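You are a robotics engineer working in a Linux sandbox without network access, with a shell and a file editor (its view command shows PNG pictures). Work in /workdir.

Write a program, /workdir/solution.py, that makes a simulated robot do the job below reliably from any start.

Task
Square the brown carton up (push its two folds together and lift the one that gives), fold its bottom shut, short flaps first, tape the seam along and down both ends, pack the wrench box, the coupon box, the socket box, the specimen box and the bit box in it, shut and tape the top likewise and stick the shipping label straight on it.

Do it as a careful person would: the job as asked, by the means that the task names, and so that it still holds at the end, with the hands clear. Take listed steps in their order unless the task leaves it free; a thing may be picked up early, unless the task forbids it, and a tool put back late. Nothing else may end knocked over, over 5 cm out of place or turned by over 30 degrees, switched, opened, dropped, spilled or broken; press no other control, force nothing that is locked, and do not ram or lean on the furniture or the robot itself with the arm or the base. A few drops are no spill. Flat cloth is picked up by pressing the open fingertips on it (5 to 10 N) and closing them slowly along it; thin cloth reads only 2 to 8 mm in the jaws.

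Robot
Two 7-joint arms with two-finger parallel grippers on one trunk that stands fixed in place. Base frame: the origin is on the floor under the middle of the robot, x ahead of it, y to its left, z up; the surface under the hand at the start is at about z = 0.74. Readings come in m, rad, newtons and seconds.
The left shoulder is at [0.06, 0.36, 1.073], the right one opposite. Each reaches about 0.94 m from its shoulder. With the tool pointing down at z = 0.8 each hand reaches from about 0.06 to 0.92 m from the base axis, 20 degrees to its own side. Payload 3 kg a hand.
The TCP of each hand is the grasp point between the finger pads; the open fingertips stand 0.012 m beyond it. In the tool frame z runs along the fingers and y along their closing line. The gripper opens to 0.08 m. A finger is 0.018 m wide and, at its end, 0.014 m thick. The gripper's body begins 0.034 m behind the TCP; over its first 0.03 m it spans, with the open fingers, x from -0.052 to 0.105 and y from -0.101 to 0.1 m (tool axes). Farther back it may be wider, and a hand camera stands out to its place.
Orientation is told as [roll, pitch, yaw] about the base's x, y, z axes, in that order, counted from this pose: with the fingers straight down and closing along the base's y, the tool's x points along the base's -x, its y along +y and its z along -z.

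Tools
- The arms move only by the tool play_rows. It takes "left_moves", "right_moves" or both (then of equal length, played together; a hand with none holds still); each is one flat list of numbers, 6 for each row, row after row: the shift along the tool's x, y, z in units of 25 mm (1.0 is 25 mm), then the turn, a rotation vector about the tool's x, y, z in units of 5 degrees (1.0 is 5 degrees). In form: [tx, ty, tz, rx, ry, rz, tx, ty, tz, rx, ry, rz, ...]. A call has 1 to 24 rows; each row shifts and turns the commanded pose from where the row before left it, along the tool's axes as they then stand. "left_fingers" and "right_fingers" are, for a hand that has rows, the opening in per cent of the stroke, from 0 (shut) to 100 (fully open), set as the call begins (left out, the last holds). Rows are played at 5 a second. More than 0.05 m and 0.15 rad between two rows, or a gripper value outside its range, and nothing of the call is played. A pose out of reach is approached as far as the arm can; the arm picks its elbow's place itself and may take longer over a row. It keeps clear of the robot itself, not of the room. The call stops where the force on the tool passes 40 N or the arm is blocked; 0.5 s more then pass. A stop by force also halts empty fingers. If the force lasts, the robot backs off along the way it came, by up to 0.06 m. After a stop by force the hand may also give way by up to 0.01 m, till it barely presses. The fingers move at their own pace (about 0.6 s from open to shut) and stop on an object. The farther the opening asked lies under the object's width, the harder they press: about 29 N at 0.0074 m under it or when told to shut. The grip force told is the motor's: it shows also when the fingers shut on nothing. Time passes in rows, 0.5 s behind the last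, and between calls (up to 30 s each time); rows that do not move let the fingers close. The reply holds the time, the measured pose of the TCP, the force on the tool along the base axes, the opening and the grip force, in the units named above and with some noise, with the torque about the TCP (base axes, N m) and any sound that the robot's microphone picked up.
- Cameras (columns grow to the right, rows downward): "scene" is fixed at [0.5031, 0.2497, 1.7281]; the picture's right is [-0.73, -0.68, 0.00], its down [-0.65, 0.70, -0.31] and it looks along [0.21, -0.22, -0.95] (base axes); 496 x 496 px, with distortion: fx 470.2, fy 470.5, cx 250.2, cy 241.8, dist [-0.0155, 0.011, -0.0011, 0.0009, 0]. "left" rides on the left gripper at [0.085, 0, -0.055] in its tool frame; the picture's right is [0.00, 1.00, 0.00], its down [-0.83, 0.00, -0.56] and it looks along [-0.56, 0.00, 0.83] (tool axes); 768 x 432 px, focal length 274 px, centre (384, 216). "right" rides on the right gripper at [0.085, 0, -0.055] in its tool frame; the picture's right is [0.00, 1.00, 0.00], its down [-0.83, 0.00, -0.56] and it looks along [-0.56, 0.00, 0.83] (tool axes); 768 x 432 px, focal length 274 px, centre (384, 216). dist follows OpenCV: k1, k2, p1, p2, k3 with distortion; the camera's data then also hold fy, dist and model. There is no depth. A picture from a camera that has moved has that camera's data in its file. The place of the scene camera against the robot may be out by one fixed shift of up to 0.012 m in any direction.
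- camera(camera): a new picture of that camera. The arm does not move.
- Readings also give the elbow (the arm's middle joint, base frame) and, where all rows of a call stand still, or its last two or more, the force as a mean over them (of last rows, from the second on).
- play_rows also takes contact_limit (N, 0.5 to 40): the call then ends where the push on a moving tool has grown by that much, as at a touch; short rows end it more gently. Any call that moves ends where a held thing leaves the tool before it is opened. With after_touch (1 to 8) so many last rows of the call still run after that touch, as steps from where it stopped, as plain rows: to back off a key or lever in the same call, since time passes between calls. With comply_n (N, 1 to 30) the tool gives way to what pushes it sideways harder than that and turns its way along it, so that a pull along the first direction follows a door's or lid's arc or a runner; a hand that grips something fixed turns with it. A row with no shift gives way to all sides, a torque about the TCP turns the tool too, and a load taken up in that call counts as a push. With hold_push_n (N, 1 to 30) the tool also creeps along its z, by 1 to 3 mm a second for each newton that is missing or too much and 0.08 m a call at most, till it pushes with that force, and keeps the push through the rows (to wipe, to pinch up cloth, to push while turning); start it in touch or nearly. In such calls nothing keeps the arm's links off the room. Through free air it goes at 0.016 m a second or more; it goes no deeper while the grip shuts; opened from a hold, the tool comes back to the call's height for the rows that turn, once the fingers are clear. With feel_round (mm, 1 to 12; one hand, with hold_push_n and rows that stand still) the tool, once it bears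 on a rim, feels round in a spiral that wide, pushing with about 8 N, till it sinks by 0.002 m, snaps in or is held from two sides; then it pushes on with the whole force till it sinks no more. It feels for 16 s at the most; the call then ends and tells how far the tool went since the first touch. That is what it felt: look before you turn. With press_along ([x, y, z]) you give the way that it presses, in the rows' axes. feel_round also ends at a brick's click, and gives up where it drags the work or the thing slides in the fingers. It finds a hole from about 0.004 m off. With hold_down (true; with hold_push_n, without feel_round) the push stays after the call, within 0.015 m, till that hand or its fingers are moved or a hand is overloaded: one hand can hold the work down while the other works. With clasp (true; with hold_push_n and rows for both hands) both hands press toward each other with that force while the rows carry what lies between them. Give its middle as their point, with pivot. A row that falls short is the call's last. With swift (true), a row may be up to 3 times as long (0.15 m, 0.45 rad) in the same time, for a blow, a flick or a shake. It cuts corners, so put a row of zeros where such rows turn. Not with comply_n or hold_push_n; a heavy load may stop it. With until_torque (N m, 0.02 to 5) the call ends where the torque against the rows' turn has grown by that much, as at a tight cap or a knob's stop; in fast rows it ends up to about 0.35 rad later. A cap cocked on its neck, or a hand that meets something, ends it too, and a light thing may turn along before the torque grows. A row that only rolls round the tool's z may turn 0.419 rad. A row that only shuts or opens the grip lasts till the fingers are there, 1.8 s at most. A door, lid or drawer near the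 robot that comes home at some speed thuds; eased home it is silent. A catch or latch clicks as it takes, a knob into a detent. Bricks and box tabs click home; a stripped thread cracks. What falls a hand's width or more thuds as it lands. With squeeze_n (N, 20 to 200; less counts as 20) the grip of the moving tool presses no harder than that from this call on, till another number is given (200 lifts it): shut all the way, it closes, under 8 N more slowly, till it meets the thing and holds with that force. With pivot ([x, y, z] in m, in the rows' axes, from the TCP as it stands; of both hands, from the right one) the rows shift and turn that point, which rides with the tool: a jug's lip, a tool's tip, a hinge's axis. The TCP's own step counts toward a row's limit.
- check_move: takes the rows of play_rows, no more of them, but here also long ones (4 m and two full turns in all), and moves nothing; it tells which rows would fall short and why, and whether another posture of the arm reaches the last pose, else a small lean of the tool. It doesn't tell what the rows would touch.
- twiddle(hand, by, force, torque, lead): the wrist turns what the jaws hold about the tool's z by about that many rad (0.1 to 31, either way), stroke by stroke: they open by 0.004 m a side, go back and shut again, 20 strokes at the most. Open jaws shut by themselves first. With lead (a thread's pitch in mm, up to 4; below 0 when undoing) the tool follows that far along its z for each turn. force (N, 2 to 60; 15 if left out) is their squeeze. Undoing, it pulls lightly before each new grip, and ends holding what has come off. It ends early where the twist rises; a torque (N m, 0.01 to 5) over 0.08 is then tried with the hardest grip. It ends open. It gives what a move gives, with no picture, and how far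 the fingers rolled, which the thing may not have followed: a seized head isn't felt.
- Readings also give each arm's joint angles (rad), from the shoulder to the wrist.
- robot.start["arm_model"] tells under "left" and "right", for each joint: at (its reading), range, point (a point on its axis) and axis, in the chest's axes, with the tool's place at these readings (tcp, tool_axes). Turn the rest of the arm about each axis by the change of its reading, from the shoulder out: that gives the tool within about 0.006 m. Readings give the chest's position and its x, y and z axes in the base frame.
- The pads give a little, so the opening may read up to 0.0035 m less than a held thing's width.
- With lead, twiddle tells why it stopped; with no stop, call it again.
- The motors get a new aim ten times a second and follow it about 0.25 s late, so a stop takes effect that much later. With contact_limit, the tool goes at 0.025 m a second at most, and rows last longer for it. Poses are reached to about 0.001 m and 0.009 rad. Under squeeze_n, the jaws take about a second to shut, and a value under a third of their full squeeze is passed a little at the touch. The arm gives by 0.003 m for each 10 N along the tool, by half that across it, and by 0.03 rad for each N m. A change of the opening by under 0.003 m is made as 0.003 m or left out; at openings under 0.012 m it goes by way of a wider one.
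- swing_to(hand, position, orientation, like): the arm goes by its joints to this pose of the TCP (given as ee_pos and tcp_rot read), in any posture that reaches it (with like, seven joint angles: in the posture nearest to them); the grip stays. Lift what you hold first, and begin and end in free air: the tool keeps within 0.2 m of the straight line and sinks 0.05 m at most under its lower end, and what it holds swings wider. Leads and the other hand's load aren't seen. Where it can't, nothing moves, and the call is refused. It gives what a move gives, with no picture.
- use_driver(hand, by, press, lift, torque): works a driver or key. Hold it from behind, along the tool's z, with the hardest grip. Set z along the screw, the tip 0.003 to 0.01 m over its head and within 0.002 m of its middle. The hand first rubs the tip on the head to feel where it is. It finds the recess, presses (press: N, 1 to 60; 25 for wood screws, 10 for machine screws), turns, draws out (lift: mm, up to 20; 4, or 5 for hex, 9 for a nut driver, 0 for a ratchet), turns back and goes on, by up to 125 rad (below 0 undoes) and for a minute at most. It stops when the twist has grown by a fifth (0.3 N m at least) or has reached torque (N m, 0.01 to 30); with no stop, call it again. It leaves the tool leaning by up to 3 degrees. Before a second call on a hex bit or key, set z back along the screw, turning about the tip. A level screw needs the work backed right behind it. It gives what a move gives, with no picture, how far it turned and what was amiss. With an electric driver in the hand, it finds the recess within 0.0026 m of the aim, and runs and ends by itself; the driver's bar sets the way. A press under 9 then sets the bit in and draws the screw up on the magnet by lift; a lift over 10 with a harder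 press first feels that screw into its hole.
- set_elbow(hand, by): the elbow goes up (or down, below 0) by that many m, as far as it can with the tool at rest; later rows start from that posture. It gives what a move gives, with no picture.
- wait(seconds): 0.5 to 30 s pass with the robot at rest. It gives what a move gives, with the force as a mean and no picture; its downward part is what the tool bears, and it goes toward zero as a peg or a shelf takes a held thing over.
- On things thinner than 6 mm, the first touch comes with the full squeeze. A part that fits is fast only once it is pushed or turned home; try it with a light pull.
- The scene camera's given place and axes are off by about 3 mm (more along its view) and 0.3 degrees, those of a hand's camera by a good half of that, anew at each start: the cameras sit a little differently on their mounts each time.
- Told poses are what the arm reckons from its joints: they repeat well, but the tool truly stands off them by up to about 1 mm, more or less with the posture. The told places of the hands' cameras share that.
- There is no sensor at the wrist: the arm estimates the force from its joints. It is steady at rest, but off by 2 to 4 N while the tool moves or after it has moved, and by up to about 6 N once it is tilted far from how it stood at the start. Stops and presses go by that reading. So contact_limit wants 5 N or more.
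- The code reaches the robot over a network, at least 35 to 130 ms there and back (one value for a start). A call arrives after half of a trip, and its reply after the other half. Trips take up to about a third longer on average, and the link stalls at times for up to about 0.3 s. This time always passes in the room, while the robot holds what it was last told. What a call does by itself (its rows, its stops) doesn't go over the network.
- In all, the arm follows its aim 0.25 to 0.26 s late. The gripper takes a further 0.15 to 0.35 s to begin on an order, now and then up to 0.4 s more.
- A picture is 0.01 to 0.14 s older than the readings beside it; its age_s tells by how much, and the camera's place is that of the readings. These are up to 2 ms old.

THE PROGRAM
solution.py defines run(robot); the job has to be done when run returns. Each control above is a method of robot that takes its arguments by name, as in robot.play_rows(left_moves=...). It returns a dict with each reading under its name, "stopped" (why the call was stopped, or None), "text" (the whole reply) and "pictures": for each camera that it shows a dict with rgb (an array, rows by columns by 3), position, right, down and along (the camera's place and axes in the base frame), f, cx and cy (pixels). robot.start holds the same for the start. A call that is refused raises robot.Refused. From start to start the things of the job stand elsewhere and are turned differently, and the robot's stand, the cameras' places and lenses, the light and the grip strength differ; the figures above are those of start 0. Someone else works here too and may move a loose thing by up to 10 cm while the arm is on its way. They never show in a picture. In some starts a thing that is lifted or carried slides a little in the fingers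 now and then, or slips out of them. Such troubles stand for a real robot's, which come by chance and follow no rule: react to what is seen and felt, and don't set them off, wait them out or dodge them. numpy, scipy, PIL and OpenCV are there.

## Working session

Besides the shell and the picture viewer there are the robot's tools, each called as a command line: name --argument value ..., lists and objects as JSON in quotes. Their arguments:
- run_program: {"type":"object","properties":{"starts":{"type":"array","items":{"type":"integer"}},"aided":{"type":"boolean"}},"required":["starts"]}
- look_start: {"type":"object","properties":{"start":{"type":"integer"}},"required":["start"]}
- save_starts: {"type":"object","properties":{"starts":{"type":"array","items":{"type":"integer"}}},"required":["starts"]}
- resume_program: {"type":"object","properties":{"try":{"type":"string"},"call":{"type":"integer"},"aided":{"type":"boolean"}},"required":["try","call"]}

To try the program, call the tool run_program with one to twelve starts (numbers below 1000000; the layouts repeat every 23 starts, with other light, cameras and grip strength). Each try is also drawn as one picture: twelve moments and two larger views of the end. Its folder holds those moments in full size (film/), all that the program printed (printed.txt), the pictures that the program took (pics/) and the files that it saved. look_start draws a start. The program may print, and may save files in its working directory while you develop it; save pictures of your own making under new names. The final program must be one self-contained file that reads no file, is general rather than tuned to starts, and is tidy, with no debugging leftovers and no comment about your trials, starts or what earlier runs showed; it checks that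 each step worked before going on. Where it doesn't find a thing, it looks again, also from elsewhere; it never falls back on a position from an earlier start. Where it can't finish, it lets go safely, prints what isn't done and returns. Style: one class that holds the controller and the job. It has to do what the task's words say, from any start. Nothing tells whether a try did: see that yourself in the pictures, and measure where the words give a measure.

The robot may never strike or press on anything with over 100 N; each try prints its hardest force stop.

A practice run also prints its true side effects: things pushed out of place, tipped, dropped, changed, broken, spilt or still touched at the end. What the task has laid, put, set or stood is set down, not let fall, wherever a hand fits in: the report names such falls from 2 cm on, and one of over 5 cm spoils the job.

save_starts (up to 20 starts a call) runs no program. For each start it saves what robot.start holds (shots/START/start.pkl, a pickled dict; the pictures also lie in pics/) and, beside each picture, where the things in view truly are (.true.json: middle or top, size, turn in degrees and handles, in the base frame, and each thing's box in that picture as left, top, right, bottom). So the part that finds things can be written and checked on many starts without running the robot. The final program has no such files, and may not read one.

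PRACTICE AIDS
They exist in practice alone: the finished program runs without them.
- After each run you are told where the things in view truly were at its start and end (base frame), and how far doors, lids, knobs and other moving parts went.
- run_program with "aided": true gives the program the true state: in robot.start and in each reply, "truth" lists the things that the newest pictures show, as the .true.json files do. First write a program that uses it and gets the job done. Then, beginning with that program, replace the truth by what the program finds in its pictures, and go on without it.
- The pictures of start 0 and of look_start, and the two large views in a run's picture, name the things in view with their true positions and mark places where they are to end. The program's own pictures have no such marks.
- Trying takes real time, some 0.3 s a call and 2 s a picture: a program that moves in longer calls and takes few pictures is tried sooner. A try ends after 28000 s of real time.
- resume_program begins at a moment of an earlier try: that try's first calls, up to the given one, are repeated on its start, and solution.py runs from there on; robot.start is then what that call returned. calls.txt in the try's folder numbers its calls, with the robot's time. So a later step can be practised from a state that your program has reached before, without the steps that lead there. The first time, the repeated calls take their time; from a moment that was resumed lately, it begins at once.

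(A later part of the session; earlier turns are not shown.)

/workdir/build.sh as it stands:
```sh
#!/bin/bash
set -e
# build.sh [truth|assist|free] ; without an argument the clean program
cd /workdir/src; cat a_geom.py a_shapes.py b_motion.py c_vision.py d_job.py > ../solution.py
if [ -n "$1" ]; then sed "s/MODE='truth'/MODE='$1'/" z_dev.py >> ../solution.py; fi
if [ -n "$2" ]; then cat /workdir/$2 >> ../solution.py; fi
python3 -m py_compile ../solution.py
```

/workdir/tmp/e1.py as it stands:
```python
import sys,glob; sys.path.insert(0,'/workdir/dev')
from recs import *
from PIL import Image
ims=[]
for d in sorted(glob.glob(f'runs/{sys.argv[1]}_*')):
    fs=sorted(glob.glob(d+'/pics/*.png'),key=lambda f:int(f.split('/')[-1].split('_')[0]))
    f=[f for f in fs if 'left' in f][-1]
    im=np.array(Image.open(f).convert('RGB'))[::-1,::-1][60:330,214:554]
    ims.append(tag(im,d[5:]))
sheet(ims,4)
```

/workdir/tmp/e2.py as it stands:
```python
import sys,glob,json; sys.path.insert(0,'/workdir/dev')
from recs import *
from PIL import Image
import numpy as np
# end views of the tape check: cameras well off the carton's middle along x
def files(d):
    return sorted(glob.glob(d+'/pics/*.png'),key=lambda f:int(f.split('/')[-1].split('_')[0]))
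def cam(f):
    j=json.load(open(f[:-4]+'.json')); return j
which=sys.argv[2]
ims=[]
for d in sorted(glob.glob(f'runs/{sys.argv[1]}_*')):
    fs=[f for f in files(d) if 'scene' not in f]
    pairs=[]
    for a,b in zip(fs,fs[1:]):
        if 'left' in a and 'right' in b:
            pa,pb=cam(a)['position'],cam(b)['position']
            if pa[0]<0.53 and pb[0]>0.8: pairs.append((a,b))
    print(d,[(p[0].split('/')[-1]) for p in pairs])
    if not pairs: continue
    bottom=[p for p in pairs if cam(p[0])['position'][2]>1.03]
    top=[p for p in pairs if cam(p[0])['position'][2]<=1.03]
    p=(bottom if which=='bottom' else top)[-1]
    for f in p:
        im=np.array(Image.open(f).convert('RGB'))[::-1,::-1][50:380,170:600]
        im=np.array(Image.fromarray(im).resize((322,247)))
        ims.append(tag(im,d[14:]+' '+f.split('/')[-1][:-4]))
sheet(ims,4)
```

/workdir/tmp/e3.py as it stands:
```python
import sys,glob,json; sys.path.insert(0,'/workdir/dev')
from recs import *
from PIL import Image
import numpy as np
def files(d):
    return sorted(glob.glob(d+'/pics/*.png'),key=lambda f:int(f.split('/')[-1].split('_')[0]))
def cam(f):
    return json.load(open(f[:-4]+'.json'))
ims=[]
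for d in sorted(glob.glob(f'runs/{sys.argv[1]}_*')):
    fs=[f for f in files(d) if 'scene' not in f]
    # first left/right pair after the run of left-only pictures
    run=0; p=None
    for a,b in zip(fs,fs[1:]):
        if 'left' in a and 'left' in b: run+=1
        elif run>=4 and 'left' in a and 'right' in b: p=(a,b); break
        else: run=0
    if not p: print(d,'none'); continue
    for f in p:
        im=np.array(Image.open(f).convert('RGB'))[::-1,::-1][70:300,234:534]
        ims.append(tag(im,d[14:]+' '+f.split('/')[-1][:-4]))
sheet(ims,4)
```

View /workdir/tmp/m.png

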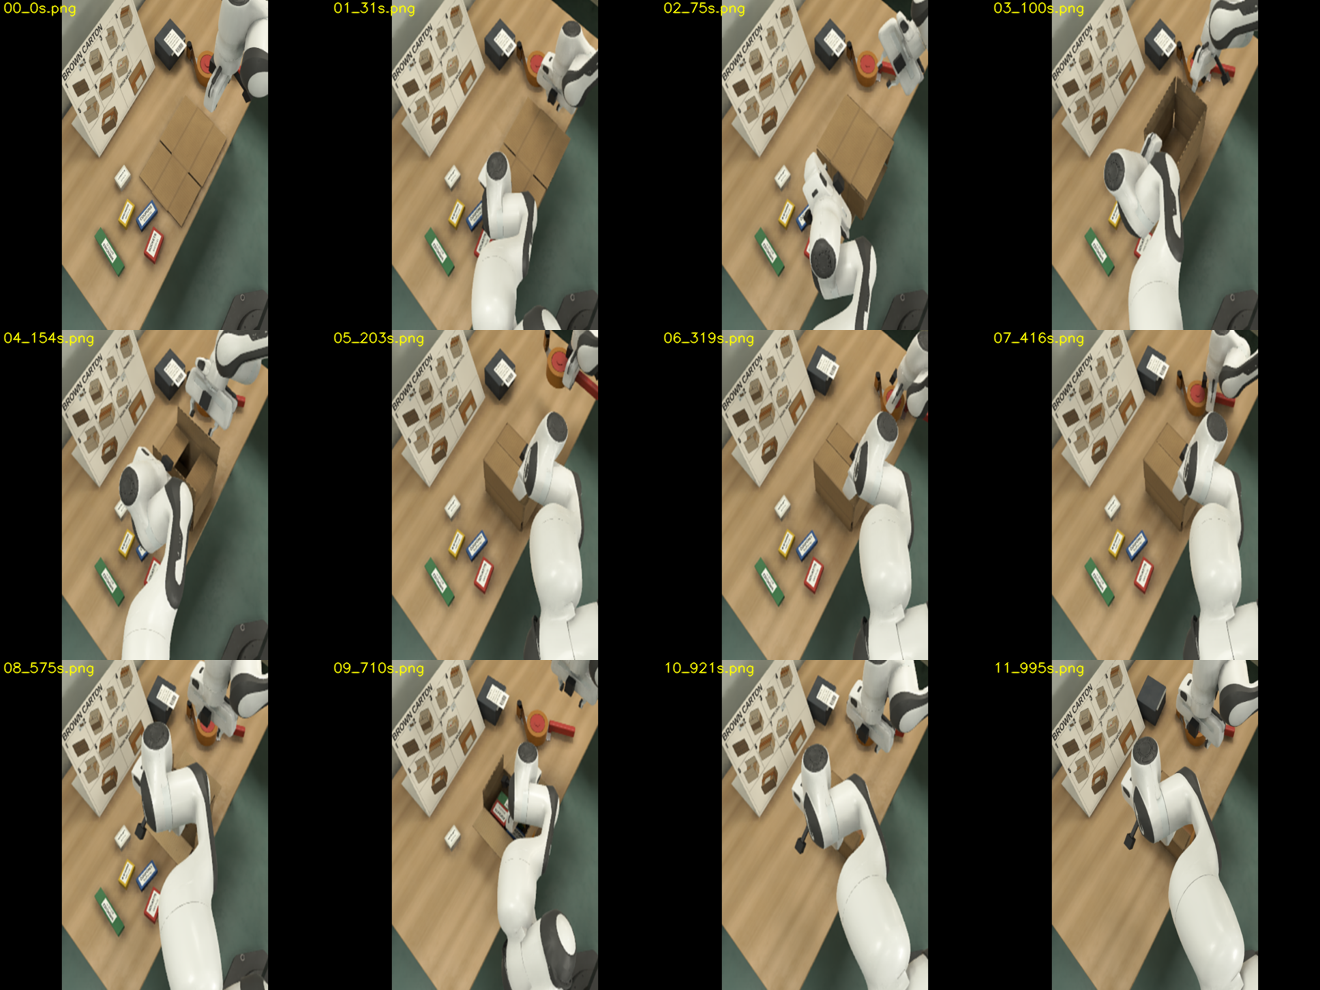

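```bash
cd /workdir && ./build.sh && diff tmp/solution_115.py solution.py; awk 'length>104 {print FNR": "length}' solution.py; grep -c "class Dev" solution.py; cp solution.py tmp/solution_117.py
```

```text
128a129
> HANDLE_UNDER_CAMERA, CAMERA_OUT = 0.042, 0.085
344,345c345,346
<     red = view["colours"][10:60, u - 130:u + 130, 1:].sum(axis=2) > 0.25
<     return np.array([end, np.median(red.sum(axis=1))])
---
>     red = view["colours"][10:60, u - 220:u + 220, 1:].sum(axis=2) > 0.25
>     return end, max(np.median(red.sum(axis=1)), 1)
442a444
>         self.gun_droop = 0.0
1026c1028,1031
<         """Bring the gun over the carton's far end, checking that it sits as taken."""
---
>         """Bring the gun over the carton's far end and see how it sits in the fingers.
> 
>         A gun that droops about the pads brings its handle nearer to the camera.
>         """
1030c1035
<         marks = self.take_gun()
---
>         end_before, width_before = self.take_gun()
1034c1039,1042
<         if np.any(np.abs(handle_marks(self.look(RIGHT)) - marks) > (6, 14)):
---
>         end, width = handle_marks(self.look(RIGHT))
>         nearer = HANDLE_UNDER_CAMERA * (1 - width_before / width)
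>         self.gun_droop = np.degrees(np.arctan2(nearer, CAMERA_OUT))
>         if abs(end - end_before) > 6 or not -2 < self.gun_droop < 15:
1247c1255,1256
<                          for x, z, lean in points), step=step, swing=3, settle=2)
---
>                          @ turn(Y, -self.gun_droop) for x, z, lean in points),
>                 step=step, swing=3, settle=2)
0
```

run_program --starts '[207,208,209,210,211,212,213,214,215,216]'

```text
start 207: the program ran to its end; ended at 780 s after 361 calls; force stops 0; side effects: none; picture: runs/117_start207/film.png
truly, at the start (base frame, m): brown carton middle [0.681, -0.005, 0.742], turned -91.0 degrees; wrench box middle [0.759, 0.342, 0.751], turned -6.0 degrees; brown carton inside top [0.639, -0.004, 0.818], turned -91.0 degrees; coupon box middle [0.698, 0.168, 0.752], turned -103.0 degrees; socket box middle [0.621, 0.214, 0.756], turned -81.0 degrees; specimen box middle [0.769, 0.22, 0.755], turned -82.0 degrees; bit box middle [0.856, 0.149, 0.754], turned -96.0 degrees; shipping label middle [0.939, -0.351, 0.815], turned -96.0 degrees; brown carton back wall middle [0.679, -0.155, 0.751], turned to 178.0 degrees (shut 90.0, open 0.0); brown carton back bottom flap middle [0.593, -0.154, 0.751], turned to 0.0 degrees (shut 90.0, open 0.0); brown carton left bottom flap middle [0.599, 0.026, 0.748], turned to 0.0 degrees (shut 90.0, open 0.0); brown carton back top flap middle [0.766, -0.156, 0.751], turned to 0.0 degrees (shut 90.0, open 0.0); red tape gun middle [0.739, -0.422, 0.769], turned 26.0 degrees; brown carton left wall middle [0.682, 0.025, 0.748], turned to 2.0 degrees (shut 90.0, open 0.0); brown carton front bottom flap middle [0.595, -0.004, 0.742], turned to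 0.0 degrees (shut 90.0, open 0.0); brown carton left top flap middle [0.764, 0.024, 0.748], turned to 0.0 degrees (shut 90.0, open 0.0)
truly, at the end (base frame, m): brown carton middle [0.668, 0.013, 0.79], turned 5.0 degrees; shipping label middle [0.671, -0.029, 0.84], turned -85.0 degrees; brown carton front top flap middle [0.671, -0.025, 0.838], turned to 90.2 degrees (shut 90.0, open 0.0); brown carton back top flap middle [0.683, -0.102, 0.838], turned to 90.0 degrees (shut 90.0, open 0.0); brown carton back wall middle [0.687, -0.14, 0.79], turned to 92.2 degrees (shut 90.0, open 0.0); brown carton right top flap middle [0.746, -0.059, 0.834], turned to 89.9 degrees (shut 90.0, open 0.0); brown carton left top flap middle [0.609, -0.068, 0.834], turned to 89.9 degrees (shut 90.0, open 0.0); brown carton right wall middle [0.784, -0.055, 0.79], turned to 87.7 degrees (shut 90.0, open 0.0); brown carton left wall middle [0.571, -0.073, 0.79], turned to 87.7 degrees (shut 90.0, open 0.0); red tape gun middle [0.742, -0.422, 0.769], turned 26.0 degrees; label feeder middle [0.972, -0.354, 0.777], turned -96.0 degrees
truly, parts that move: brown carton back wall turns from 90 (shut) to 0 (open) degrees: 178 at the start, 45 to 178 on the way, 92.2 at the end; brown carton back bottom flap turns from 90 (shut) to 0 (open) degrees: 0 at the start, -2.2 to 90.4 on the way, 90 at the end; brown carton left bottom flap turns from 90 (shut) to 0 (open) degrees: 0 at the start, 0 to 151.7 on the way, 89.7 at the end; brown carton back top flap turns from 90 (shut) to 0 (open) degrees: 0 at the start, -145.6 to 90.3 on the way, 90 at the end; brown carton left wall turns from 90 (shut) to 0 (open) degrees: 2 at the start, 2 to 91.4 on the way, 87.7 at the end; brown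 carton front bottom flap turns from 90 (shut) to 0 (open) degrees: 0 at the start, 0 to 90.4 on the way, 90 at the end; brown carton left top flap turns from 90 (shut) to 0 (open) degrees: 0 at the start, 0 to 111.9 on the way, 89.9 at the end; brown carton front top flap turns from 90 (shut) to 0 (open) degrees: 0 at the start, -139 to 90.3 on the way, 90.2 at the end
Trouble in pack_box: the fingers missed the specimen box
The job is done.

start 208: the program ran to its end; ended at 735 s after 334 calls; force stops 0; side effects: none; picture: runs/117_start208/film.png
truly, at the start (base frame, m): brown carton middle [0.737, -0.024, 0.742], turned -96.0 degrees; wrench box middle [0.685, 0.309, 0.751], turned -6.0 degrees; brown carton inside top [0.695, -0.02, 0.818], turned -96.0 degrees; coupon box middle [0.706, 0.167, 0.752], turned -84.0 degrees; socket box middle [0.604, 0.187, 0.756], turned -60.0 degrees; specimen box middle [0.796, 0.221, 0.755], turned -93.0 degrees; bit box middle [0.884, 0.154, 0.754], turned -110.0 degrees; shipping label middle [0.898, -0.281, 0.815], turned -98.0 degrees; brown carton back bottom flap middle [0.636, -0.164, 0.751], turned to 0.0 degrees (shut 90.0, open 0.0); brown carton back wall middle [0.722, -0.173, 0.751], turned to 178.0 degrees (shut 90.0, open 0.0); brown carton front bottom flap middle [0.651, -0.015, 0.742], turned to 0.0 degrees (shut 90.0, open 0.0); brown carton left bottom flap middle [0.658, 0.014, 0.748], turned to 0.0 degrees (shut 90.0, open 0.0); brown carton back top flap middle [0.808, -0.182, 0.751], turned to 0.0 degrees (shut 90.0, open 0.0); brown carton left wall middle [0.74, 0.006, 0.748], turned to 2.0 degrees (shut 90.0, open 0.0); brown carton front top flap middle [0.823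, -0.033, 0.742], turned to 0.0 degrees (shut 90.0, open 0.0); brown carton left top flap middle [0.822, -0.002, 0.748], turned to 0.0 degrees (shut 90.0, open 0.0)
truly, at the end (base frame, m): brown carton middle [0.664, 0.012, 0.79], turned 4.0 degrees; shipping label middle [0.666, -0.03, 0.84], turned -85.0 degrees; brown carton front top flap middle [0.667, -0.026, 0.838], turned to 90.1 degrees (shut 90.0, open 0.0); brown carton back top flap middle [0.679, -0.103, 0.838], turned to 90.0 degrees (shut 90.0, open 0.0); brown carton back wall middle [0.682, -0.141, 0.79], turned to 92.3 degrees (shut 90.0, open 0.0); brown carton right top flap middle [0.742, -0.061, 0.834], turned to 89.8 degrees (shut 90.0, open 0.0); brown carton left top flap middle [0.604, -0.069, 0.834], turned to 89.8 degrees (shut 90.0, open 0.0); brown carton right wall middle [0.779, -0.056, 0.79], turned to 87.7 degrees (shut 90.0, open 0.0); brown carton left wall middle [0.566, -0.073, 0.79], turned to 87.7 degrees (shut 90.0, open 0.0); label feeder middle [0.931, -0.285, 0.777], turned -98.0 degrees; red tape gun middle [0.785, -0.483, 0.769], turned 3.0 degrees; leaflet middle [1.072, 0.064, 0.873], turned -99.0 degrees
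truly, parts that move: brown carton back bottom flap turns from 90 (shut) to 0 (open) degrees: 0 at the start, -2.2 to 90.4 on the way, 90 at the end; brown carton back wall turns from 90 (shut) to 0 (open) degrees: 178 at the start, 45 to 178 on the way, 92.3 at the end; brown carton front bottom flap turns from 90 (shut) to 0 (open) degrees: 0 at the start, 0 to 90.4 on the way, 90 at the end; brown carton left bottom flap turns from 90 (shut) to 0 (open) degrees: 0 at the start, 0 to 151.1 on the way, 89.7 at the end; brown carton back top flap turns from 90 (shut) to 0 (open) degrees: 0 at the start, -142.1 to 90.2 on the way, 90 at the end; brown carton left wall turns from 90 (shut) to 0 (open) degrees: 2 at the start, 2 to 95.9 on the way, 87.7 at the end; brown carton front top flap turns from 90 (shut) to 0 (open) degrees: 0 at the start, -141.6 to 90.2 on the way, 90.1 at the end; brown carton left top flap turns from 90 (shut) to 0 (open) degrees: 0 at the start, 0 to 113.9 on the way, 89.8 at the end
The job is done.

start 209: the program ran to its end; ended at 725 s after 332 calls; force stops 0; side effects: none; picture: runs/117_start209/film.png
truly, at the start (base frame, m): brown carton middle [0.676, -0.018, 0.742], turned -89.0 degrees; wrench box middle [0.793, 0.32, 0.751], turned -2.0 degrees; brown carton inside top [0.634, -0.019, 0.818], turned -89.0 degrees; coupon box middle [0.707, 0.199, 0.752], turned -85.0 degrees; socket box middle [0.605, 0.168, 0.756], turned -106.0 degrees; specimen box middle [0.782, 0.198, 0.755], turned -104.0 degrees; bit box middle [0.899, 0.223, 0.754], turned -78.0 degrees; shipping label middle [0.863, -0.309, 0.815], turned -90.0 degrees; brown carton back wall middle [0.68, -0.168, 0.751], turned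 to 178.0 degrees (shut 90.0, open 0.0); brown carton back bottom flap middle [0.594, -0.17, 0.751], turned to 0.0 degrees (shut 90.0, open 0.0); brown carton back top flap middle [0.766, -0.166, 0.751], turned to 0.0 degrees (shut 90.0, open 0.0); brown carton front bottom flap middle [0.59, -0.02, 0.742], turned to 0.0 degrees (shut 90.0, open 0.0); brown carton left wall middle [0.676, 0.012, 0.748], turned to 2.0 degrees (shut 90.0, open 0.0); brown carton left bottom flap middle [0.593, 0.01, 0.748], turned to 0.0 degrees (shut 90.0, open 0.0); brown carton front top flap middle [0.763, -0.016, 0.742], turned to 0.0 degrees (shut 90.0, open 0.0); brown carton left top flap middle [0.758, 0.014, 0.748], turned to 0.0 degrees (shut 90.0, open 0.0)
truly, at the end (base frame, m): brown carton middle [0.666, 0.013, 0.79], turned 2.0 degrees; shipping label middle [0.67, -0.027, 0.84], turned -88.0 degrees; brown carton front top flap middle [0.667, -0.025, 0.838], turned to 90.0 degrees (shut 90.0, open 0.0); brown carton back top flap middle [0.673, -0.102, 0.838], turned to 89.8 degrees (shut 90.0, open 0.0); brown carton back wall middle [0.674, -0.141, 0.79], turned to 91.3 degrees (shut 90.0, open 0.0); brown carton right top flap middle [0.739, -0.062, 0.834], turned to 89.7 degrees (shut 90.0, open 0.0); brown carton left top flap middle [0.602, -0.065, 0.834], turned to 89.7 degrees (shut 90.0, open 0.0); brown carton right wall middle [0.777, -0.061, 0.79], turned to 88.7 degrees (shut 90.0, open 0.0); brown carton left wall middle [0.563, -0.067, 0.79], turned to 88.7 degrees (shut 90.0, open 0.0); label feeder middle [0.896, -0.308, 0.777], turned -90.0 degrees; red tape gun middle [0.774, -0.502, 0.769], turned 5.0 degrees; leaflet middle [1.078, 0.019, 0.873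], turned -83.0 degrees
truly, parts that move: brown carton back wall turns from 90 (shut) to 0 (open) degrees: 178 at the start, 45 to 178 on the way, 91.3 at the end; brown carton back bottom flap turns from 90 (shut) to 0 (open) degrees: 0 at the start, -2.1 to 90.4 on the way, 90 at the end; brown carton back top flap turns from 90 (shut) to 0 (open) degrees: 0 at the start, -142.8 to 90.1 on the way, 89.8 at the end; brown carton front bottom flap turns from 90 (shut) to 0 (open) degrees: 0 at the start, 0 to 90.5 on the way, 90 at the end; brown carton left wall turns from 90 (shut) to 0 (open) degrees: 2 at the start, 2 to 91.3 on the way, 88.7 at the end; brown carton left bottom flap turns from 90 (shut) to 0 (open) degrees: 0 at the start, 0 to 153.5 on the way, 89.7 at the end; brown carton front top flap turns from 90 (shut) to 0 (open) degrees: 0 at the start, -142.2 to 90.1 on the way, 90 at the end; brown carton left top flap turns from 90 (shut) to 0 (open) degrees: 0 at the start, 0 to 113.2 on the way, 89.7 at the end
The job is done.

start 210: the program ran to its end; ended at 909 s after 421 calls; force stops 0; side effects: none; picture: runs/117_start210/film.png
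truly, at the start (base frame, m): brown carton middle [0.662, 0.001, 0.742], turned -89.0 degrees; wrench box middle [0.759, 0.273, 0.751], turned 1.0 degrees; brown carton inside top [0.62, 0.0, 0.818], turned -89.0 degrees; coupon box middle [0.714, 0.175, 0.752], turned -77.0 degrees; socket box middle [0.638, 0.181, 0.756], turned -87.0 degrees; specimen box middle [0.794, 0.185, 0.755], turned -90.0 degrees; bit box middle [0.89, 0.154, 0.754], turned -86.0 degrees; shipping label middle [0.882, -0.305, 0.815], turned -117.0 degrees; brown carton back bottom flap middle [0.579, -0.151, 0.751], turned to 0.0 degrees (shut 90.0, open 0.0); brown carton back wall middle [0.665, -0.149, 0.751], turned to 178.0 degrees (shut 90.0, open 0.0); brown carton back top flap middle [0.752, -0.147, 0.751], turned to 0.0 degrees (shut 90.0, open 0.0); brown carton front bottom flap middle [0.575, -0.001, 0.742], turned to 0.0 degrees (shut 90.0, open 0.0); brown carton left bottom flap middle [0.578, 0.029, 0.748], turned to 0.0 degrees (shut 90.0, open 0.0); brown carton left wall middle [0.661, 0.031, 0.748], turned to 2.0 degrees (shut 90.0, open 0.0); brown carton front top flap middle [0.748, 0.003, 0.742], turned to 0.0 degrees (shut 90.0, open 0.0); brown carton left top flap middle [0.743, 0.033, 0.748], turned to 0.0 degrees (shut 90.0, open 0.0)
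truly, at the end (base frame, m): brown carton middle [0.664, 0.01, 0.79], turned 3.0 degrees; shipping label middle [0.666, -0.031, 0.84], turned -87.0 degrees; brown carton front top flap middle [0.666, -0.028, 0.838], turned to 90.0 degrees (shut 90.0, open 0.0); brown carton back top flap middle [0.673, -0.105, 0.838], turned to 89.8 degrees (shut 90.0, open 0.0); brown carton back wall middle [0.675, -0.143, 0.79], turned to 91.6 degrees (shut 90.0, open 0.0); brown carton right top flap middle [0.738, -0.064, 0.834], turned to 89.7 degrees (shut 90.0, open 0.0); brown carton left top flap middle [0.601, -0.069, 0.834], turned to 89.7 degrees (shut 90.0, open 0.0); brown carton right wall middle [0.776, -0.062, 0.79], turned to 88.4 degrees (shut 90.0, open 0.0); brown carton left wall middle [0.563, -0.071, 0.79], turned to 88.4 degrees (shut 90.0, open 0.0); label feeder middle [0.911, -0.32, 0.777], turned -117.0 degrees; red tape gun middle [0.794, -0.497, 0.769], turned 16.0 degrees
truly, parts that move: brown carton back bottom flap turns from 90 (shut) to 0 (open) degrees: 0 at the start, -2.2 to 90.4 on the way, 90 at the end; brown carton back wall turns from 90 (shut) to 0 (open) degrees: 178 at the start, 45 to 178 on the way, 91.6 at the end; brown carton back top flap turns from 90 (shut) to 0 (open) degrees: 0 at the start, -141.7 to 90 on the way, 89.8 at the end; brown carton front bottom flap turns from 90 (shut) to 0 (open) degrees: 0 at the start, 0 to 90.4 on the way, 90 at the end; brown carton left bottom flap turns from 90 (shut) to 0 (open) degrees: 0 at the start, 0 to 152.7 on the way, 89.7 at the end; brown carton left wall turns from 90 (shut) to 0 (open) degrees: 2 at the start, 2 to 96.2 on the way, 88.4 at the end; brown carton front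 top flap turns from 90 (shut) to 0 (open) degrees: 0 at the start, -143.7 to 90 on the way, 90 at the end; brown carton left top flap turns from 90 (shut) to 0 (open) degrees: 0 at the start, 0 to 112.6 on the way, 89.7 at the end
Trouble in start_strip: the move was stopped: stopped in row 6 (right hand): the held thing left the tool; the commanded pose is now the measured one
Trouble in pack_box: the move was stopped: stopped in row 4 (left hand): the force on the tool changed by as much as was asked; the commanded pose now lies on the row's line, as far along as the tool got
Trouble in lower_into_carton: the move was stopped: stopped in row 4 (left hand): the held thing left the tool; the commanded pose is now the measured one
The job is done.

start 211: the program ran to its end; ended at 716 s after 334 calls; force stops 0; side effects: none; picture: runs/117_start211/film.png
truly, at the start (base frame, m): brown carton middle [0.717, -0.027, 0.742], turned -96.0 degrees; wrench box middle [0.71, 0.318, 0.751], turned 29.0 degrees; brown carton inside top [0.675, -0.023, 0.818], turned -96.0 degrees; coupon box middle [0.7, 0.163, 0.752], turned -99.0 degrees; socket box middle [0.597, 0.169, 0.756], turned -92.0 degrees; specimen box middle [0.789, 0.174, 0.755], turned -96.0 degrees; bit box middle [0.867, 0.165, 0.754], turned -54.0 degrees; shipping label middle [0.958, -0.336, 0.815], turned -86.0 degrees; brown carton back bottom flap middle [0.615, -0.167, 0.751], turned to 0.0 degrees (shut 90.0, open 0.0); brown carton right bottom flap middle [0.616, -0.198, 0.744], turned to -0.0 degrees (shut 90.0, open 0.0); brown carton back wall middle [0.701, -0.176, 0.751], turned to 178.0 degrees (shut 90.0, open 0.0); brown carton front bottom flap middle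 [0.631, -0.018, 0.742], turned to 0.0 degrees (shut 90.0, open 0.0); brown carton left bottom flap middle [0.638, 0.011, 0.748], turned to 0.0 degrees (shut 90.0, open 0.0); brown carton back top flap middle [0.787, -0.185, 0.751], turned to 0.0 degrees (shut 90.0, open 0.0); brown carton left wall middle [0.72, 0.003, 0.748], turned to 2.0 degrees (shut 90.0, open 0.0); brown carton front top flap middle [0.803, -0.036, 0.742], turned to 0.0 degrees (shut 90.0, open 0.0)
truly, at the end (base frame, m): brown carton middle [0.664, 0.009, 0.79], turned 4.0 degrees; shipping label middle [0.664, -0.032, 0.84], turned -86.0 degrees; brown carton back top flap middle [0.676, -0.106, 0.838], turned to 89.8 degrees (shut 90.0, open 0.0); brown carton front top flap middle [0.666, -0.029, 0.838], turned to 90.0 degrees (shut 90.0, open 0.0); brown carton back wall middle [0.679, -0.144, 0.79], turned to 92.1 degrees (shut 90.0, open 0.0); brown carton left top flap middle [0.603, -0.07, 0.834], turned to 89.7 degrees (shut 90.0, open 0.0); brown carton right top flap middle [0.74, -0.064, 0.834], turned to 89.7 degrees (shut 90.0, open 0.0); brown carton left wall middle [0.565, -0.074, 0.79], turned to 87.9 degrees (shut 90.0, open 0.0); brown carton right wall middle [0.778, -0.061, 0.79], turned to 87.9 degrees (shut 90.0, open 0.0); red tape gun middle [0.799, -0.514, 0.769], turned -6.0 degrees; leaflet middle [1.03, 0.022, 0.873], turned -86.0 degrees; label feeder middle [0.991, -0.334, 0.777], turned -86.0 degrees
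truly, parts that move: brown carton back bottom flap turns from 90 (shut) to 0 (open) degrees: 0 at the start, -2.2 to 90.4 on the way, 90 at the end; brown carton right bottom flap turns from 90 (shut) to 0 (open) degrees: -0 at the start, -0 to 154.5 on the way, 89.7 at the end; brown carton back wall turns from 90 (shut) to 0 (open) degrees: 178 at the start, 45 to 178 on the way, 92.1 at the end; brown carton front bottom flap turns from 90 (shut) to 0 (open) degrees: 0 at the start, 0 to 90.4 on the way, 90 at the end; brown carton left bottom flap turns from 90 (shut) to 0 (open) degrees: 0 at the start, 0 to 152.8 on the way, 89.7 at the end; brown carton back top flap turns from 90 (shut) to 0 (open) degrees: 0 at the start, -147.2 to 90 on the way, 89.8 at the end; brown carton left wall turns from 90 (shut) to 0 (open) degrees: 2 at the start, 2 to 91.3 on the way, 87.9 at the end; brown carton front top flap turns from 90 (shut) to 0 (open) degrees: 0 at the start, -138.9 to 90.1 on the way, 90 at the end
The job is done.

start 212: the program ran to its end; ended at 775 s after 355 calls; force stops 0; side effects: none; picture: runs/117_start212/film.png
truly, at the start (base frame, m): brown carton middle [0.705, -0.013, 0.742], turned -102.0 degrees; wrench box middle [0.825, 0.312, 0.751], turned -19.0 degrees; brown carton inside top [0.664, -0.004, 0.818], turned -102.0 degrees; coupon box middle [0.706, 0.184, 0.752], turned -81.0 degrees; socket box middle [0.621, 0.253, 0.756], turned -85.0 degrees; specimen box middle [0.772, 0.208, 0.755], turned -93.0 degrees; bit box middle [0.861, 0.204, 0.754], turned -105.0 degrees; shipping label middle [0.908, -0.29, 0.815], turned -90.0 degrees; brown carton back bottom flap middle [0.59, -0.142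, 0.751], turned to 0.0 degrees (shut 90.0, open 0.0); brown carton right bottom flap middle [0.588, -0.173, 0.744], turned to -0.0 degrees (shut 90.0, open 0.0); brown carton back wall middle [0.675, -0.16, 0.751], turned to 178.0 degrees (shut 90.0, open 0.0); brown carton right wall middle [0.669, -0.189, 0.744], turned to 2.0 degrees (shut 90.0, open 0.0); brown carton front bottom flap middle [0.621, 0.005, 0.742], turned to 0.0 degrees (shut 90.0, open 0.0); brown carton left bottom flap middle [0.63, 0.033, 0.748], turned to 0.0 degrees (shut 90.0, open 0.0); brown carton back top flap middle [0.76, -0.177, 0.751], turned to 0.0 degrees (shut 90.0, open 0.0); brown carton right top flap middle [0.75, -0.206, 0.744], turned to -0.0 degrees (shut 90.0, open 0.0)
truly, at the end (base frame, m): brown carton middle [0.668, 0.022, 0.79], turned 2.0 degrees; shipping label middle [0.669, -0.018, 0.84], turned -88.0 degrees; brown carton back top flap middle [0.677, -0.093, 0.838], turned to 89.7 degrees (shut 90.0, open 0.0); brown carton front top flap middle [0.67, -0.016, 0.838], turned to 89.9 degrees (shut 90.0, open 0.0); brown carton back wall middle [0.679, -0.131, 0.79], turned to 91.6 degrees (shut 90.0, open 0.0); brown carton left top flap middle [0.605, -0.056, 0.834], turned to 89.7 degrees (shut 90.0, open 0.0); brown carton right top flap middle [0.742, -0.053, 0.834], turned to 89.7 degrees (shut 90.0, open 0.0); brown carton left wall middle [0.567, -0.059, 0.79], turned to 88.4 degrees (shut 90.0, open 0.0); brown carton right wall middle [0.78, -0.05, 0.79], turned to 88.4 degrees (shut 90.0, open 0.0); label feeder middle [0.941, -0.29, 0.777], turned -90.0 degrees; red tape gun middle [0.761, -0.513, 0.769], turned 18.0 degrees; leaflet middle [1.023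, 0.064, 0.873], turned -89.0 degrees
truly, parts that move: brown carton back bottom flap turns from 90 (shut) to 0 (open) degrees: 0 at the start, -2.2 to 90.4 on the way, 90 at the end; brown carton right bottom flap turns from 90 (shut) to 0 (open) degrees: -0 at the start, -0 to 151.9 on the way, 89.7 at the end; brown carton back wall turns from 90 (shut) to 0 (open) degrees: 178 at the start, 45 to 178 on the way, 91.6 at the end; brown carton right wall turns from 90 (shut) to 0 (open) degrees: 2 at the start, 2 to 135 on the way, 88.4 at the end; brown carton front bottom flap turns from 90 (shut) to 0 (open) degrees: 0 at the start, 0 to 90.4 on the way, 90 at the end; brown carton left bottom flap turns from 90 (shut) to 0 (open) degrees: 0 at the start, 0 to 151.6 on the way, 89.7 at the end; brown carton back top flap turns from 90 (shut) to 0 (open) degrees: 0 at the start, -144.1 to 90 on the way, 89.7 at the end; brown carton right top flap turns from 90 (shut) to 0 (open) degrees: -0 at the start, -0 to 89.7 on the way, 89.7 at the end
Trouble in pack_box: the move was stopped: stopped in row 5 (left hand): the held thing left the tool; the commanded pose is now the measured one
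The job is done.

start 213: the program ran to its end; ended at 725 s after 358 calls; force stops 6, the hardest at 44 N; side effects: none; picture: runs/117_start213/film.png
truly, at the start (base frame, m): brown carton middle [0.72, -0.015, 0.742], turned -112.0 degrees; wrench box middle [0.793, 0.303, 0.751], turned 28.0 degrees; brown carton inside top [0.681, 0.001, 0.818], turned -112.0 degrees; coupon box middle [0.709, 0.163, 0.752], turned -81.0 degrees; socket box middle [0.633, 0.235, 0.756], turned -97.0 degrees; specimen box middle [0.781, 0.18, 0.755], turned -72.0 degrees; bit box middle [0.885, 0.118, 0.754], turned -72.0 degrees; shipping label middle [0.939, -0.333, 0.815], turned -94.0 degrees; brown carton back bottom flap middle [0.583, -0.122, 0.751], turned to 0.0 degrees (shut 90.0, open 0.0); brown carton right bottom flap middle [0.575, -0.151, 0.744], turned to -0.0 degrees (shut 90.0, open 0.0); brown carton back wall middle [0.663, -0.154, 0.751], turned to 178.0 degrees (shut 90.0, open 0.0); brown carton front bottom flap middle [0.64, 0.017, 0.742], turned to 0.0 degrees (shut 90.0, open 0.0); brown carton back top flap middle [0.743, -0.186, 0.751], turned to 0.0 degrees (shut 90.0, open 0.0); brown carton left bottom flap middle [0.654, 0.044, 0.748], turned to 0.0 degrees (shut 90.0, open 0.0); brown carton left wall middle [0.731, 0.013, 0.748], turned to 2.0 degrees (shut 90.0, open 0.0); brown carton front top flap middle [0.8, -0.048, 0.742], turned to 0.0 degrees (shut 90.0, open 0.0)
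truly, at the end (base frame, m): brown carton middle [0.675, -0.013, 0.79], turned -10.0 degrees; wrench box middle [0.677, -0.121, 0.758], turned 171.0 degrees; coupon box middle [0.624, -0.057, 0.759], turned 171.0 degrees; socket box middle [0.714, -0.078, 0.763], turned -8.0 degrees; specimen box middle [0.632, -0.11, 0.784], turned 170.0 degrees; bit box middle [0.713, 0.178, 0.754], turned -145.0 degrees; shipping label middle [0.939, -0.333, 0.815], turned -94.0 degrees; brown carton back top flap middle [0.644, -0.203, 0.841], turned to -85.9 degrees (shut 90.0, open 0.0); brown carton front top flap middle [0.682, 0.024, 0.842], turned to -84.7 degrees (shut 90.0, open 0.0); brown carton back wall middle [0.651, -0.165, 0.79], turned to 91.1 degrees (shut 90.0, open 0.0); red tape gun middle [0.764, -0.507, 0.769], turned 17.0 degrees; brown carton left top flap middle [0.557, -0.071, 0.872], turned to -0.1 degrees (shut 90.0, open 0.0); brown carton right top flap middle [0.768, -0.108, 0.872], turned to 0.1 degrees (shut 90.0, open 0.0); brown carton back bottom flap middle [0.657, -0.127, 0.742], turned to 89.9 degrees (shut 90.0, open 0.0); brown carton left wall middle [0.558, -0.071, 0.79], turned to 88.9 degrees (shut 90.0, open 0.0); brown carton right wall middle [0.768, -0.108, 0.79], turned to 88.9 degrees (shut 90.0, open 0.0)
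truly, parts that move: brown carton back bottom flap turns from 90 (shut) to 0 (open) degrees: 0 at the start, -2.2 to 90.4 on the way, 89.9 at the end; brown carton right bottom flap turns from 90 (shut) to 0 (open) degrees: -0 at the start, -0 to 154.2 on the way, 89.7 at the end; brown carton back wall turns from 90 (shut) to 0 (open) degrees: 178 at the start, 45 to 178 on the way, 91.1 at the end; brown carton front bottom flap turns from 90 (shut) to 0 (open) degrees: 0 at the start, 0 to 90.4 on the way, 89.9 at the end; brown carton back top flap turns from 90 (shut) to 0 (open) degrees: 0 at the start, -143.4 to 8.2 on the way, -85.9 at the end; brown carton left bottom flap turns from 90 (shut) to 0 (open) degrees: 0 at the start, 0 to 152.2 on the way, 89.7 at the end; brown carton left wall turns from 90 (shut) to 0 (open) degrees: 2 at the start, 2 to 93.4 on the way, 88.9 at the end; brown carton front top flap turns from 90 (shut) to 0 (open) degrees: 0 at the start, -140.4 to 0.8 on the way, -84.7 at the end
Trouble in lower_into_carton: the move was stopped: stopped in row 4 (left hand): the force on the tool passed its limit at 40 N (the readings are from after the stop); the commanded pose is now the measured one
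Trouble in pack_box: the move was stopped: stopped in row 9 (left hand): the held thing left the tool; the commanded pose is now the measured one
Trouble in lower_into_carton: the move was stopped: stopped in row 3 (left hand): the force on the tool passed its limit at 41 N (the readings are from after the stop); the commanded pose is now the measured one
Trouble in lower_into_carton: the move was stopped: stopped in row 3 (left hand): the force on the tool passed its limit at 43 N (the readings are from after the stop); the commanded pose is now the measured one
Trouble in lower_into_carton: the move was stopped: stopped in row 3 (left hand): the force on the tool passed its limit at 44 N (the readings are from after the stop); the commanded pose is now the measured one
Trouble in pack_box: the move was stopped: stopped in row 4 (left hand): the held thing left the tool; the commanded pose is now the measured one
Trouble in lower_into_carton: the move was stopped: stopped in row 3 (left hand): the force on the tool passed its limit at 44 N (the readings are from after the stop); the commanded pose is now the measured one
Trouble in lower_into_carton: the move was stopped: stopped in row 3 (left hand): the force on the tool passed its limit at 44 N (the readings are from after the stop); the commanded pose is now the measured one
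Trouble in pack: could not pack the bit box
Not done: pack the boxes, shut the top, tape the top, stick the label on

start 214: the program ran to its end; ended at 719 s after 334 calls; force stops 0; side effects: none; picture: runs/117_start214/film.png
truly, at the start (base frame, m): brown carton middle [0.69, -0.053, 0.742], turned -65.0 degrees; wrench box middle [0.796, 0.321, 0.751], turned -22.0 degrees; brown carton inside top [0.652, -0.071, 0.818], turned -65.0 degrees; coupon box middle [0.721, 0.204, 0.752], turned -77.0 degrees; socket box middle [0.613, 0.258, 0.756], turned -108.0 degrees; specimen box middle [0.795, 0.171, 0.755], turned -85.0 degrees; bit box middle [0.901, 0.129, 0.754], turned -84.0 degrees; shipping label middle [0.872, -0.319, 0.815], turned -102.0 degrees; brown carton back bottom flap middle [0.677, -0.226, 0.751], turned to 0.0 degrees (shut 90.0, open 0.0); brown carton front bottom flap middle [0.612, -0.09, 0.742], turned to 0.0 degrees (shut 90.0, open 0.0); brown carton left bottom flap middle [0.603, -0.061, 0.748], turned to 0.0 degrees (shut 90.0, open 0.0); brown carton right bottom flap middle [0.693, -0.251, 0.744], turned to -0.0 degrees (shut 90.0, open 0.0); brown carton back wall middle [0.755, -0.189, 0.751], turned to 178.0 degrees (shut 90.0, open 0.0); brown carton left wall middle [0.677, -0.026, 0.748], turned to 2.0 degrees (shut 90.0, open 0.0); brown carton left top flap middle [0.752, 0.009, 0.748], turned to 0.0 degrees (shut 90.0, open 0.0); brown carton front top flap middle [0.768, -0.016, 0.742], turned to 0.0 degrees (shut 90.0, open 0.0)
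truly, at the end (base frame, m): brown carton middle [0.664, 0.01, 0.79], turned 2.0 degrees; shipping label middle [0.661, -0.032, 0.84], turned -88.0 degrees; brown carton front top flap middle [0.665, -0.028, 0.838], turned to 90.2 degrees (shut 90.0, open 0.0); brown carton back top flap middle [0.674, -0.105, 0.838], turned to 90.1 degrees (shut 90.0, open 0.0); brown carton back wall middle [0.675, -0.143, 0.79], turned to 92.6 degrees (shut 90.0, open 0.0); brown carton right top flap middle [0.738, -0.066, 0.834], turned to 89.9 degrees (shut 90.0, open 0.0); brown carton left top flap middle [0.601, -0.067, 0.834], turned to 89.9 degrees (shut 90.0, open 0.0); brown carton left wall middle [0.563, -0.07, 0.79], turned to 87.4 degrees (shut 90.0, open 0.0); brown carton right wall middle [0.776, -0.063, 0.79], turned to 87.4 degrees (shut 90.0, open 0.0); label feeder middle [0.904, -0.326, 0.777], turned -102.0 degrees; red tape gun middle [0.843, -0.51, 0.769], turned 9.0 degrees; leaflet middle [1.076, 0.034, 0.873], turned -96.0 degrees
truly, parts that move: brown carton back bottom flap turns from 90 (shut) to 0 (open) degrees: 0 at the start, -2.2 to 90.4 on the way, 90 at the end; brown carton front bottom flap turns from 90 (shut) to 0 (open) degrees: 0 at the start, 0 to 90.3 on the way, 90 at the end; brown carton left bottom flap turns from 90 (shut) to 0 (open) degrees: 0 at the start, 0 to 150.7 on the way, 89.7 at the end; brown carton right bottom flap turns from 90 (shut) to 0 (open) degrees: -0 at the start, -0 to 153.9 on the way, 89.7 at the end; brown carton back wall turns from 90 (shut) to 0 (open) degrees: 178 at the start, 45 to 178 on the way, 92.6 at the end; brown carton left wall turns from 90 (shut) to 0 (open) degrees: 2 at the start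, 2 to 91.7 on the way, 87.4 at the end; brown carton left top flap turns from 90 (shut) to 0 (open) degrees: 0 at the start, 0 to 113.7 on the way, 89.9 at the end; brown carton front top flap turns from 90 (shut) to 0 (open) degrees: 0 at the start, -139.1 to 90.3 on the way, 90.2 at the end
The job is done.

start 215: the program ran to its end; ended at 722 s after 337 calls; force stops 0; side effects: none; picture: runs/117_start215/film.png
truly, at the start (base frame, m): brown carton middle [0.752, -0.014, 0.742], turned -92.0 degrees; wrench box middle [0.783, 0.326, 0.751], turned 4.0 degrees; brown carton inside top [0.71, -0.013, 0.818], turned -92.0 degrees; coupon box middle [0.72, 0.206, 0.752], turned -85.0 degrees; socket box middle [0.625, 0.268, 0.756], turned -79.0 degrees; specimen box middle [0.816, 0.222, 0.755], turned -81.0 degrees; bit box middle [0.883, 0.13, 0.754], turned -111.0 degrees; shipping label middle [0.843, -0.338, 0.815], turned -85.0 degrees; brown carton back bottom flap middle [0.66, -0.161, 0.751], turned to 0.0 degrees (shut 90.0, open 0.0); brown carton right bottom flap middle [0.663, -0.191, 0.744], turned to -0.0 degrees (shut 90.0, open 0.0); brown carton front bottom flap middle [0.666, -0.011, 0.742], turned to 0.0 degrees (shut 90.0, open 0.0); brown carton left bottom flap middle [0.671, 0.019, 0.748], turned to 0.0 degrees (shut 90.0, open 0.0); brown carton back wall middle [0.746, -0.164, 0.751], turned to 178.0 degrees (shut 90.0, open 0.0); brown carton left wall middle [0.753, 0.016, 0.748], turned to 2.0 degrees (shut 90.0, open 0.0); brown carton back top flap middle [0.833, -0.167, 0.751], turned to 0.0 degrees (shut 90.0, open 0.0); brown carton front top flap middle [0.838, -0.018, 0.742], turned to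 0.0 degrees (shut 90.0, open 0.0)
truly, at the end (base frame, m): brown carton middle [0.666, 0.018, 0.79], turned 3.0 degrees; shipping label middle [0.666, -0.02, 0.84], turned -87.0 degrees; brown carton back top flap middle [0.679, -0.096, 0.838], turned to 89.6 degrees (shut 90.0, open 0.0); brown carton front top flap middle [0.668, -0.02, 0.838], turned to 90.0 degrees (shut 90.0, open 0.0); brown carton back wall middle [0.681, -0.135, 0.79], turned to 92.3 degrees (shut 90.0, open 0.0); brown carton left top flap middle [0.605, -0.061, 0.834], turned to 89.7 degrees (shut 90.0, open 0.0); brown carton right top flap middle [0.742, -0.055, 0.834], turned to 89.7 degrees (shut 90.0, open 0.0); brown carton left wall middle [0.567, -0.064, 0.79], turned to 87.7 degrees (shut 90.0, open 0.0); brown carton right wall middle [0.78, -0.052, 0.79], turned to 87.7 degrees (shut 90.0, open 0.0); label feeder middle [0.875, -0.334, 0.777], turned -84.0 degrees; red tape gun middle [0.75, -0.513, 0.769], turned 4.0 degrees; leaflet middle [1.086, -0.132, 0.873], turned -96.0 degrees
truly, parts that move: brown carton back bottom flap turns from 90 (shut) to 0 (open) degrees: 0 at the start, -2.2 to 90.4 on the way, 90 at the end; brown carton right bottom flap turns from 90 (shut) to 0 (open) degrees: -0 at the start, -0 to 150.6 on the way, 89.7 at the end; brown carton front bottom flap turns from 90 (shut) to 0 (open) degrees: 0 at the start, 0 to 90.4 on the way, 90 at the end; brown carton left bottom flap turns from 90 (shut) to 0 (open) degrees: 0 at the start, 0 to 154.6 on the way, 89.7 at the end; brown carton back wall turns from 90 (shut) to 0 (open) degrees: 178 at the start, 45 to 178 on the way, 92.3 at the end; brown carton left wall turns from 90 (shut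) to 0 (open) degrees: 2 at the start, 2 to 91.3 on the way, 87.7 at the end; brown carton back top flap turns from 90 (shut) to 0 (open) degrees: 0 at the start, -143.9 to 89.9 on the way, 89.6 at the end; brown carton front top flap turns from 90 (shut) to 0 (open) degrees: 0 at the start, -141.6 to 90 on the way, 90 at the end
The job is done.

start 216: the program ran to its end; ended at 737 s after 334 calls; force stops 0; side effects: none; picture: runs/117_start216/film.png
truly, at the start (base frame, m): brown carton middle [0.72, -0.01, 0.742], turned -90.0 degrees; wrench box middle [0.755, 0.295, 0.751], turned 1.0 degrees; brown carton inside top [0.678, -0.01, 0.818], turned -90.0 degrees; coupon box middle [0.71, 0.195, 0.752], turned -92.0 degrees; socket box middle [0.625, 0.195, 0.756], turned -87.0 degrees; specimen box middle [0.79, 0.195, 0.755], turned -86.0 degrees; bit box middle [0.87, 0.195, 0.754], turned -93.0 degrees; shipping label middle [0.893, -0.345, 0.815], turned -90.0 degrees; brown carton back bottom flap middle [0.634, -0.16, 0.751], turned to 0.0 degrees (shut 90.0, open 0.0); brown carton back wall middle [0.72, -0.16, 0.751], turned to 178.0 degrees (shut 90.0, open 0.0); brown carton front bottom flap middle [0.634, -0.01, 0.742], turned to 0.0 degrees (shut 90.0, open 0.0); brown carton left bottom flap middle [0.638, 0.02, 0.748], turned to 0.0 degrees (shut 90.0, open 0.0); brown carton back top flap middle [0.806, -0.16, 0.751], turned to 0.0 degrees (shut 90.0, open 0.0); brown carton left wall middle [0.72, 0.02, 0.748], turned to 2.0 degrees (shut 90.0, open 0.0); brown carton front top flap middle [0.806, -0.01, 0.742], turned to 0.0 degrees (shut 90.0, open 0.0); brown carton left top flap middle [0.802, 0.02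, 0.748], turned to 0.0 degrees (shut 90.0, open 0.0)
truly, at the end (base frame, m): brown carton middle [0.67, 0.019, 0.79], turned 3.0 degrees; shipping label middle [0.67, -0.018, 0.84], turned -87.0 degrees; brown carton back top flap middle [0.681, -0.096, 0.838], turned to 89.9 degrees (shut 90.0, open 0.0); brown carton front top flap middle [0.672, -0.019, 0.838], turned to 90.1 degrees (shut 90.0, open 0.0); brown carton back wall middle [0.683, -0.134, 0.79], turned to 92.0 degrees (shut 90.0, open 0.0); brown carton left top flap middle [0.608, -0.06, 0.834], turned to 89.8 degrees (shut 90.0, open 0.0); brown carton right top flap middle [0.745, -0.055, 0.834], turned to 89.7 degrees (shut 90.0, open 0.0); brown carton left wall middle [0.57, -0.063, 0.79], turned to 88.0 degrees (shut 90.0, open 0.0); brown carton right wall middle [0.783, -0.052, 0.79], turned to 88.0 degrees (shut 90.0, open 0.0); red tape gun middle [0.746, -0.475, 0.769], turned 10.0 degrees; label feeder middle [0.926, -0.345, 0.777], turned -90.0 degrees
truly, parts that move: brown carton back bottom flap turns from 90 (shut) to 0 (open) degrees: 0 at the start, -2.2 to 90.4 on the way, 90 at the end; brown carton back wall turns from 90 (shut) to 0 (open) degrees: 178 at the start, 45 to 178 on the way, 92 at the end; brown carton front bottom flap turns from 90 (shut) to 0 (open) degrees: 0 at the start, 0 to 90.3 on the way, 90 at the end; brown carton left bottom flap turns from 90 (shut) to 0 (open) degrees: 0 at the start, 0 to 150.4 on the way, 89.7 at the end; brown carton back top flap turns from 90 (shut) to 0 (open) degrees: 0 at the start, -143.6 to 90.2 on the way, 89.9 at the end; brown carton left wall turns from 90 (shut) to 0 (open) degrees: 2 at the start, 2 to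 91.3 on the way, 88 at the end; brown carton front top flap turns from 90 (shut) to 0 (open) degrees: 0 at the start, -142.3 to 90.2 on the way, 90.1 at the end; brown carton left top flap turns from 90 (shut) to 0 (open) degrees: 0 at the start, 0 to 113.3 on the way, 89.8 at the end
The job is done.
```

```bash
cd /workdir && cmp solution.py tmp/solution_117.py && python3 tmp/e1.py 117 && cp tmp/m.png tmp/end_117.png && python3 tmp/e2.py 117 bottom >/dev/null && cp tmp/m.png tmp/bottom_117.png; sed -i 's/    p=(bottom if which/    if not (bottom if which=="bottom" else top): continue\n    p=(bottom if which/' tmp/e2.py; python3 tmp/e2.py 117 top >/dev/null && cp tmp/m.png tmp/top_117.png; python3 tmp/e3.py 117 && cp tmp/m.png tmp/pack_117.png
```

```text
runs/117_start213 none
```

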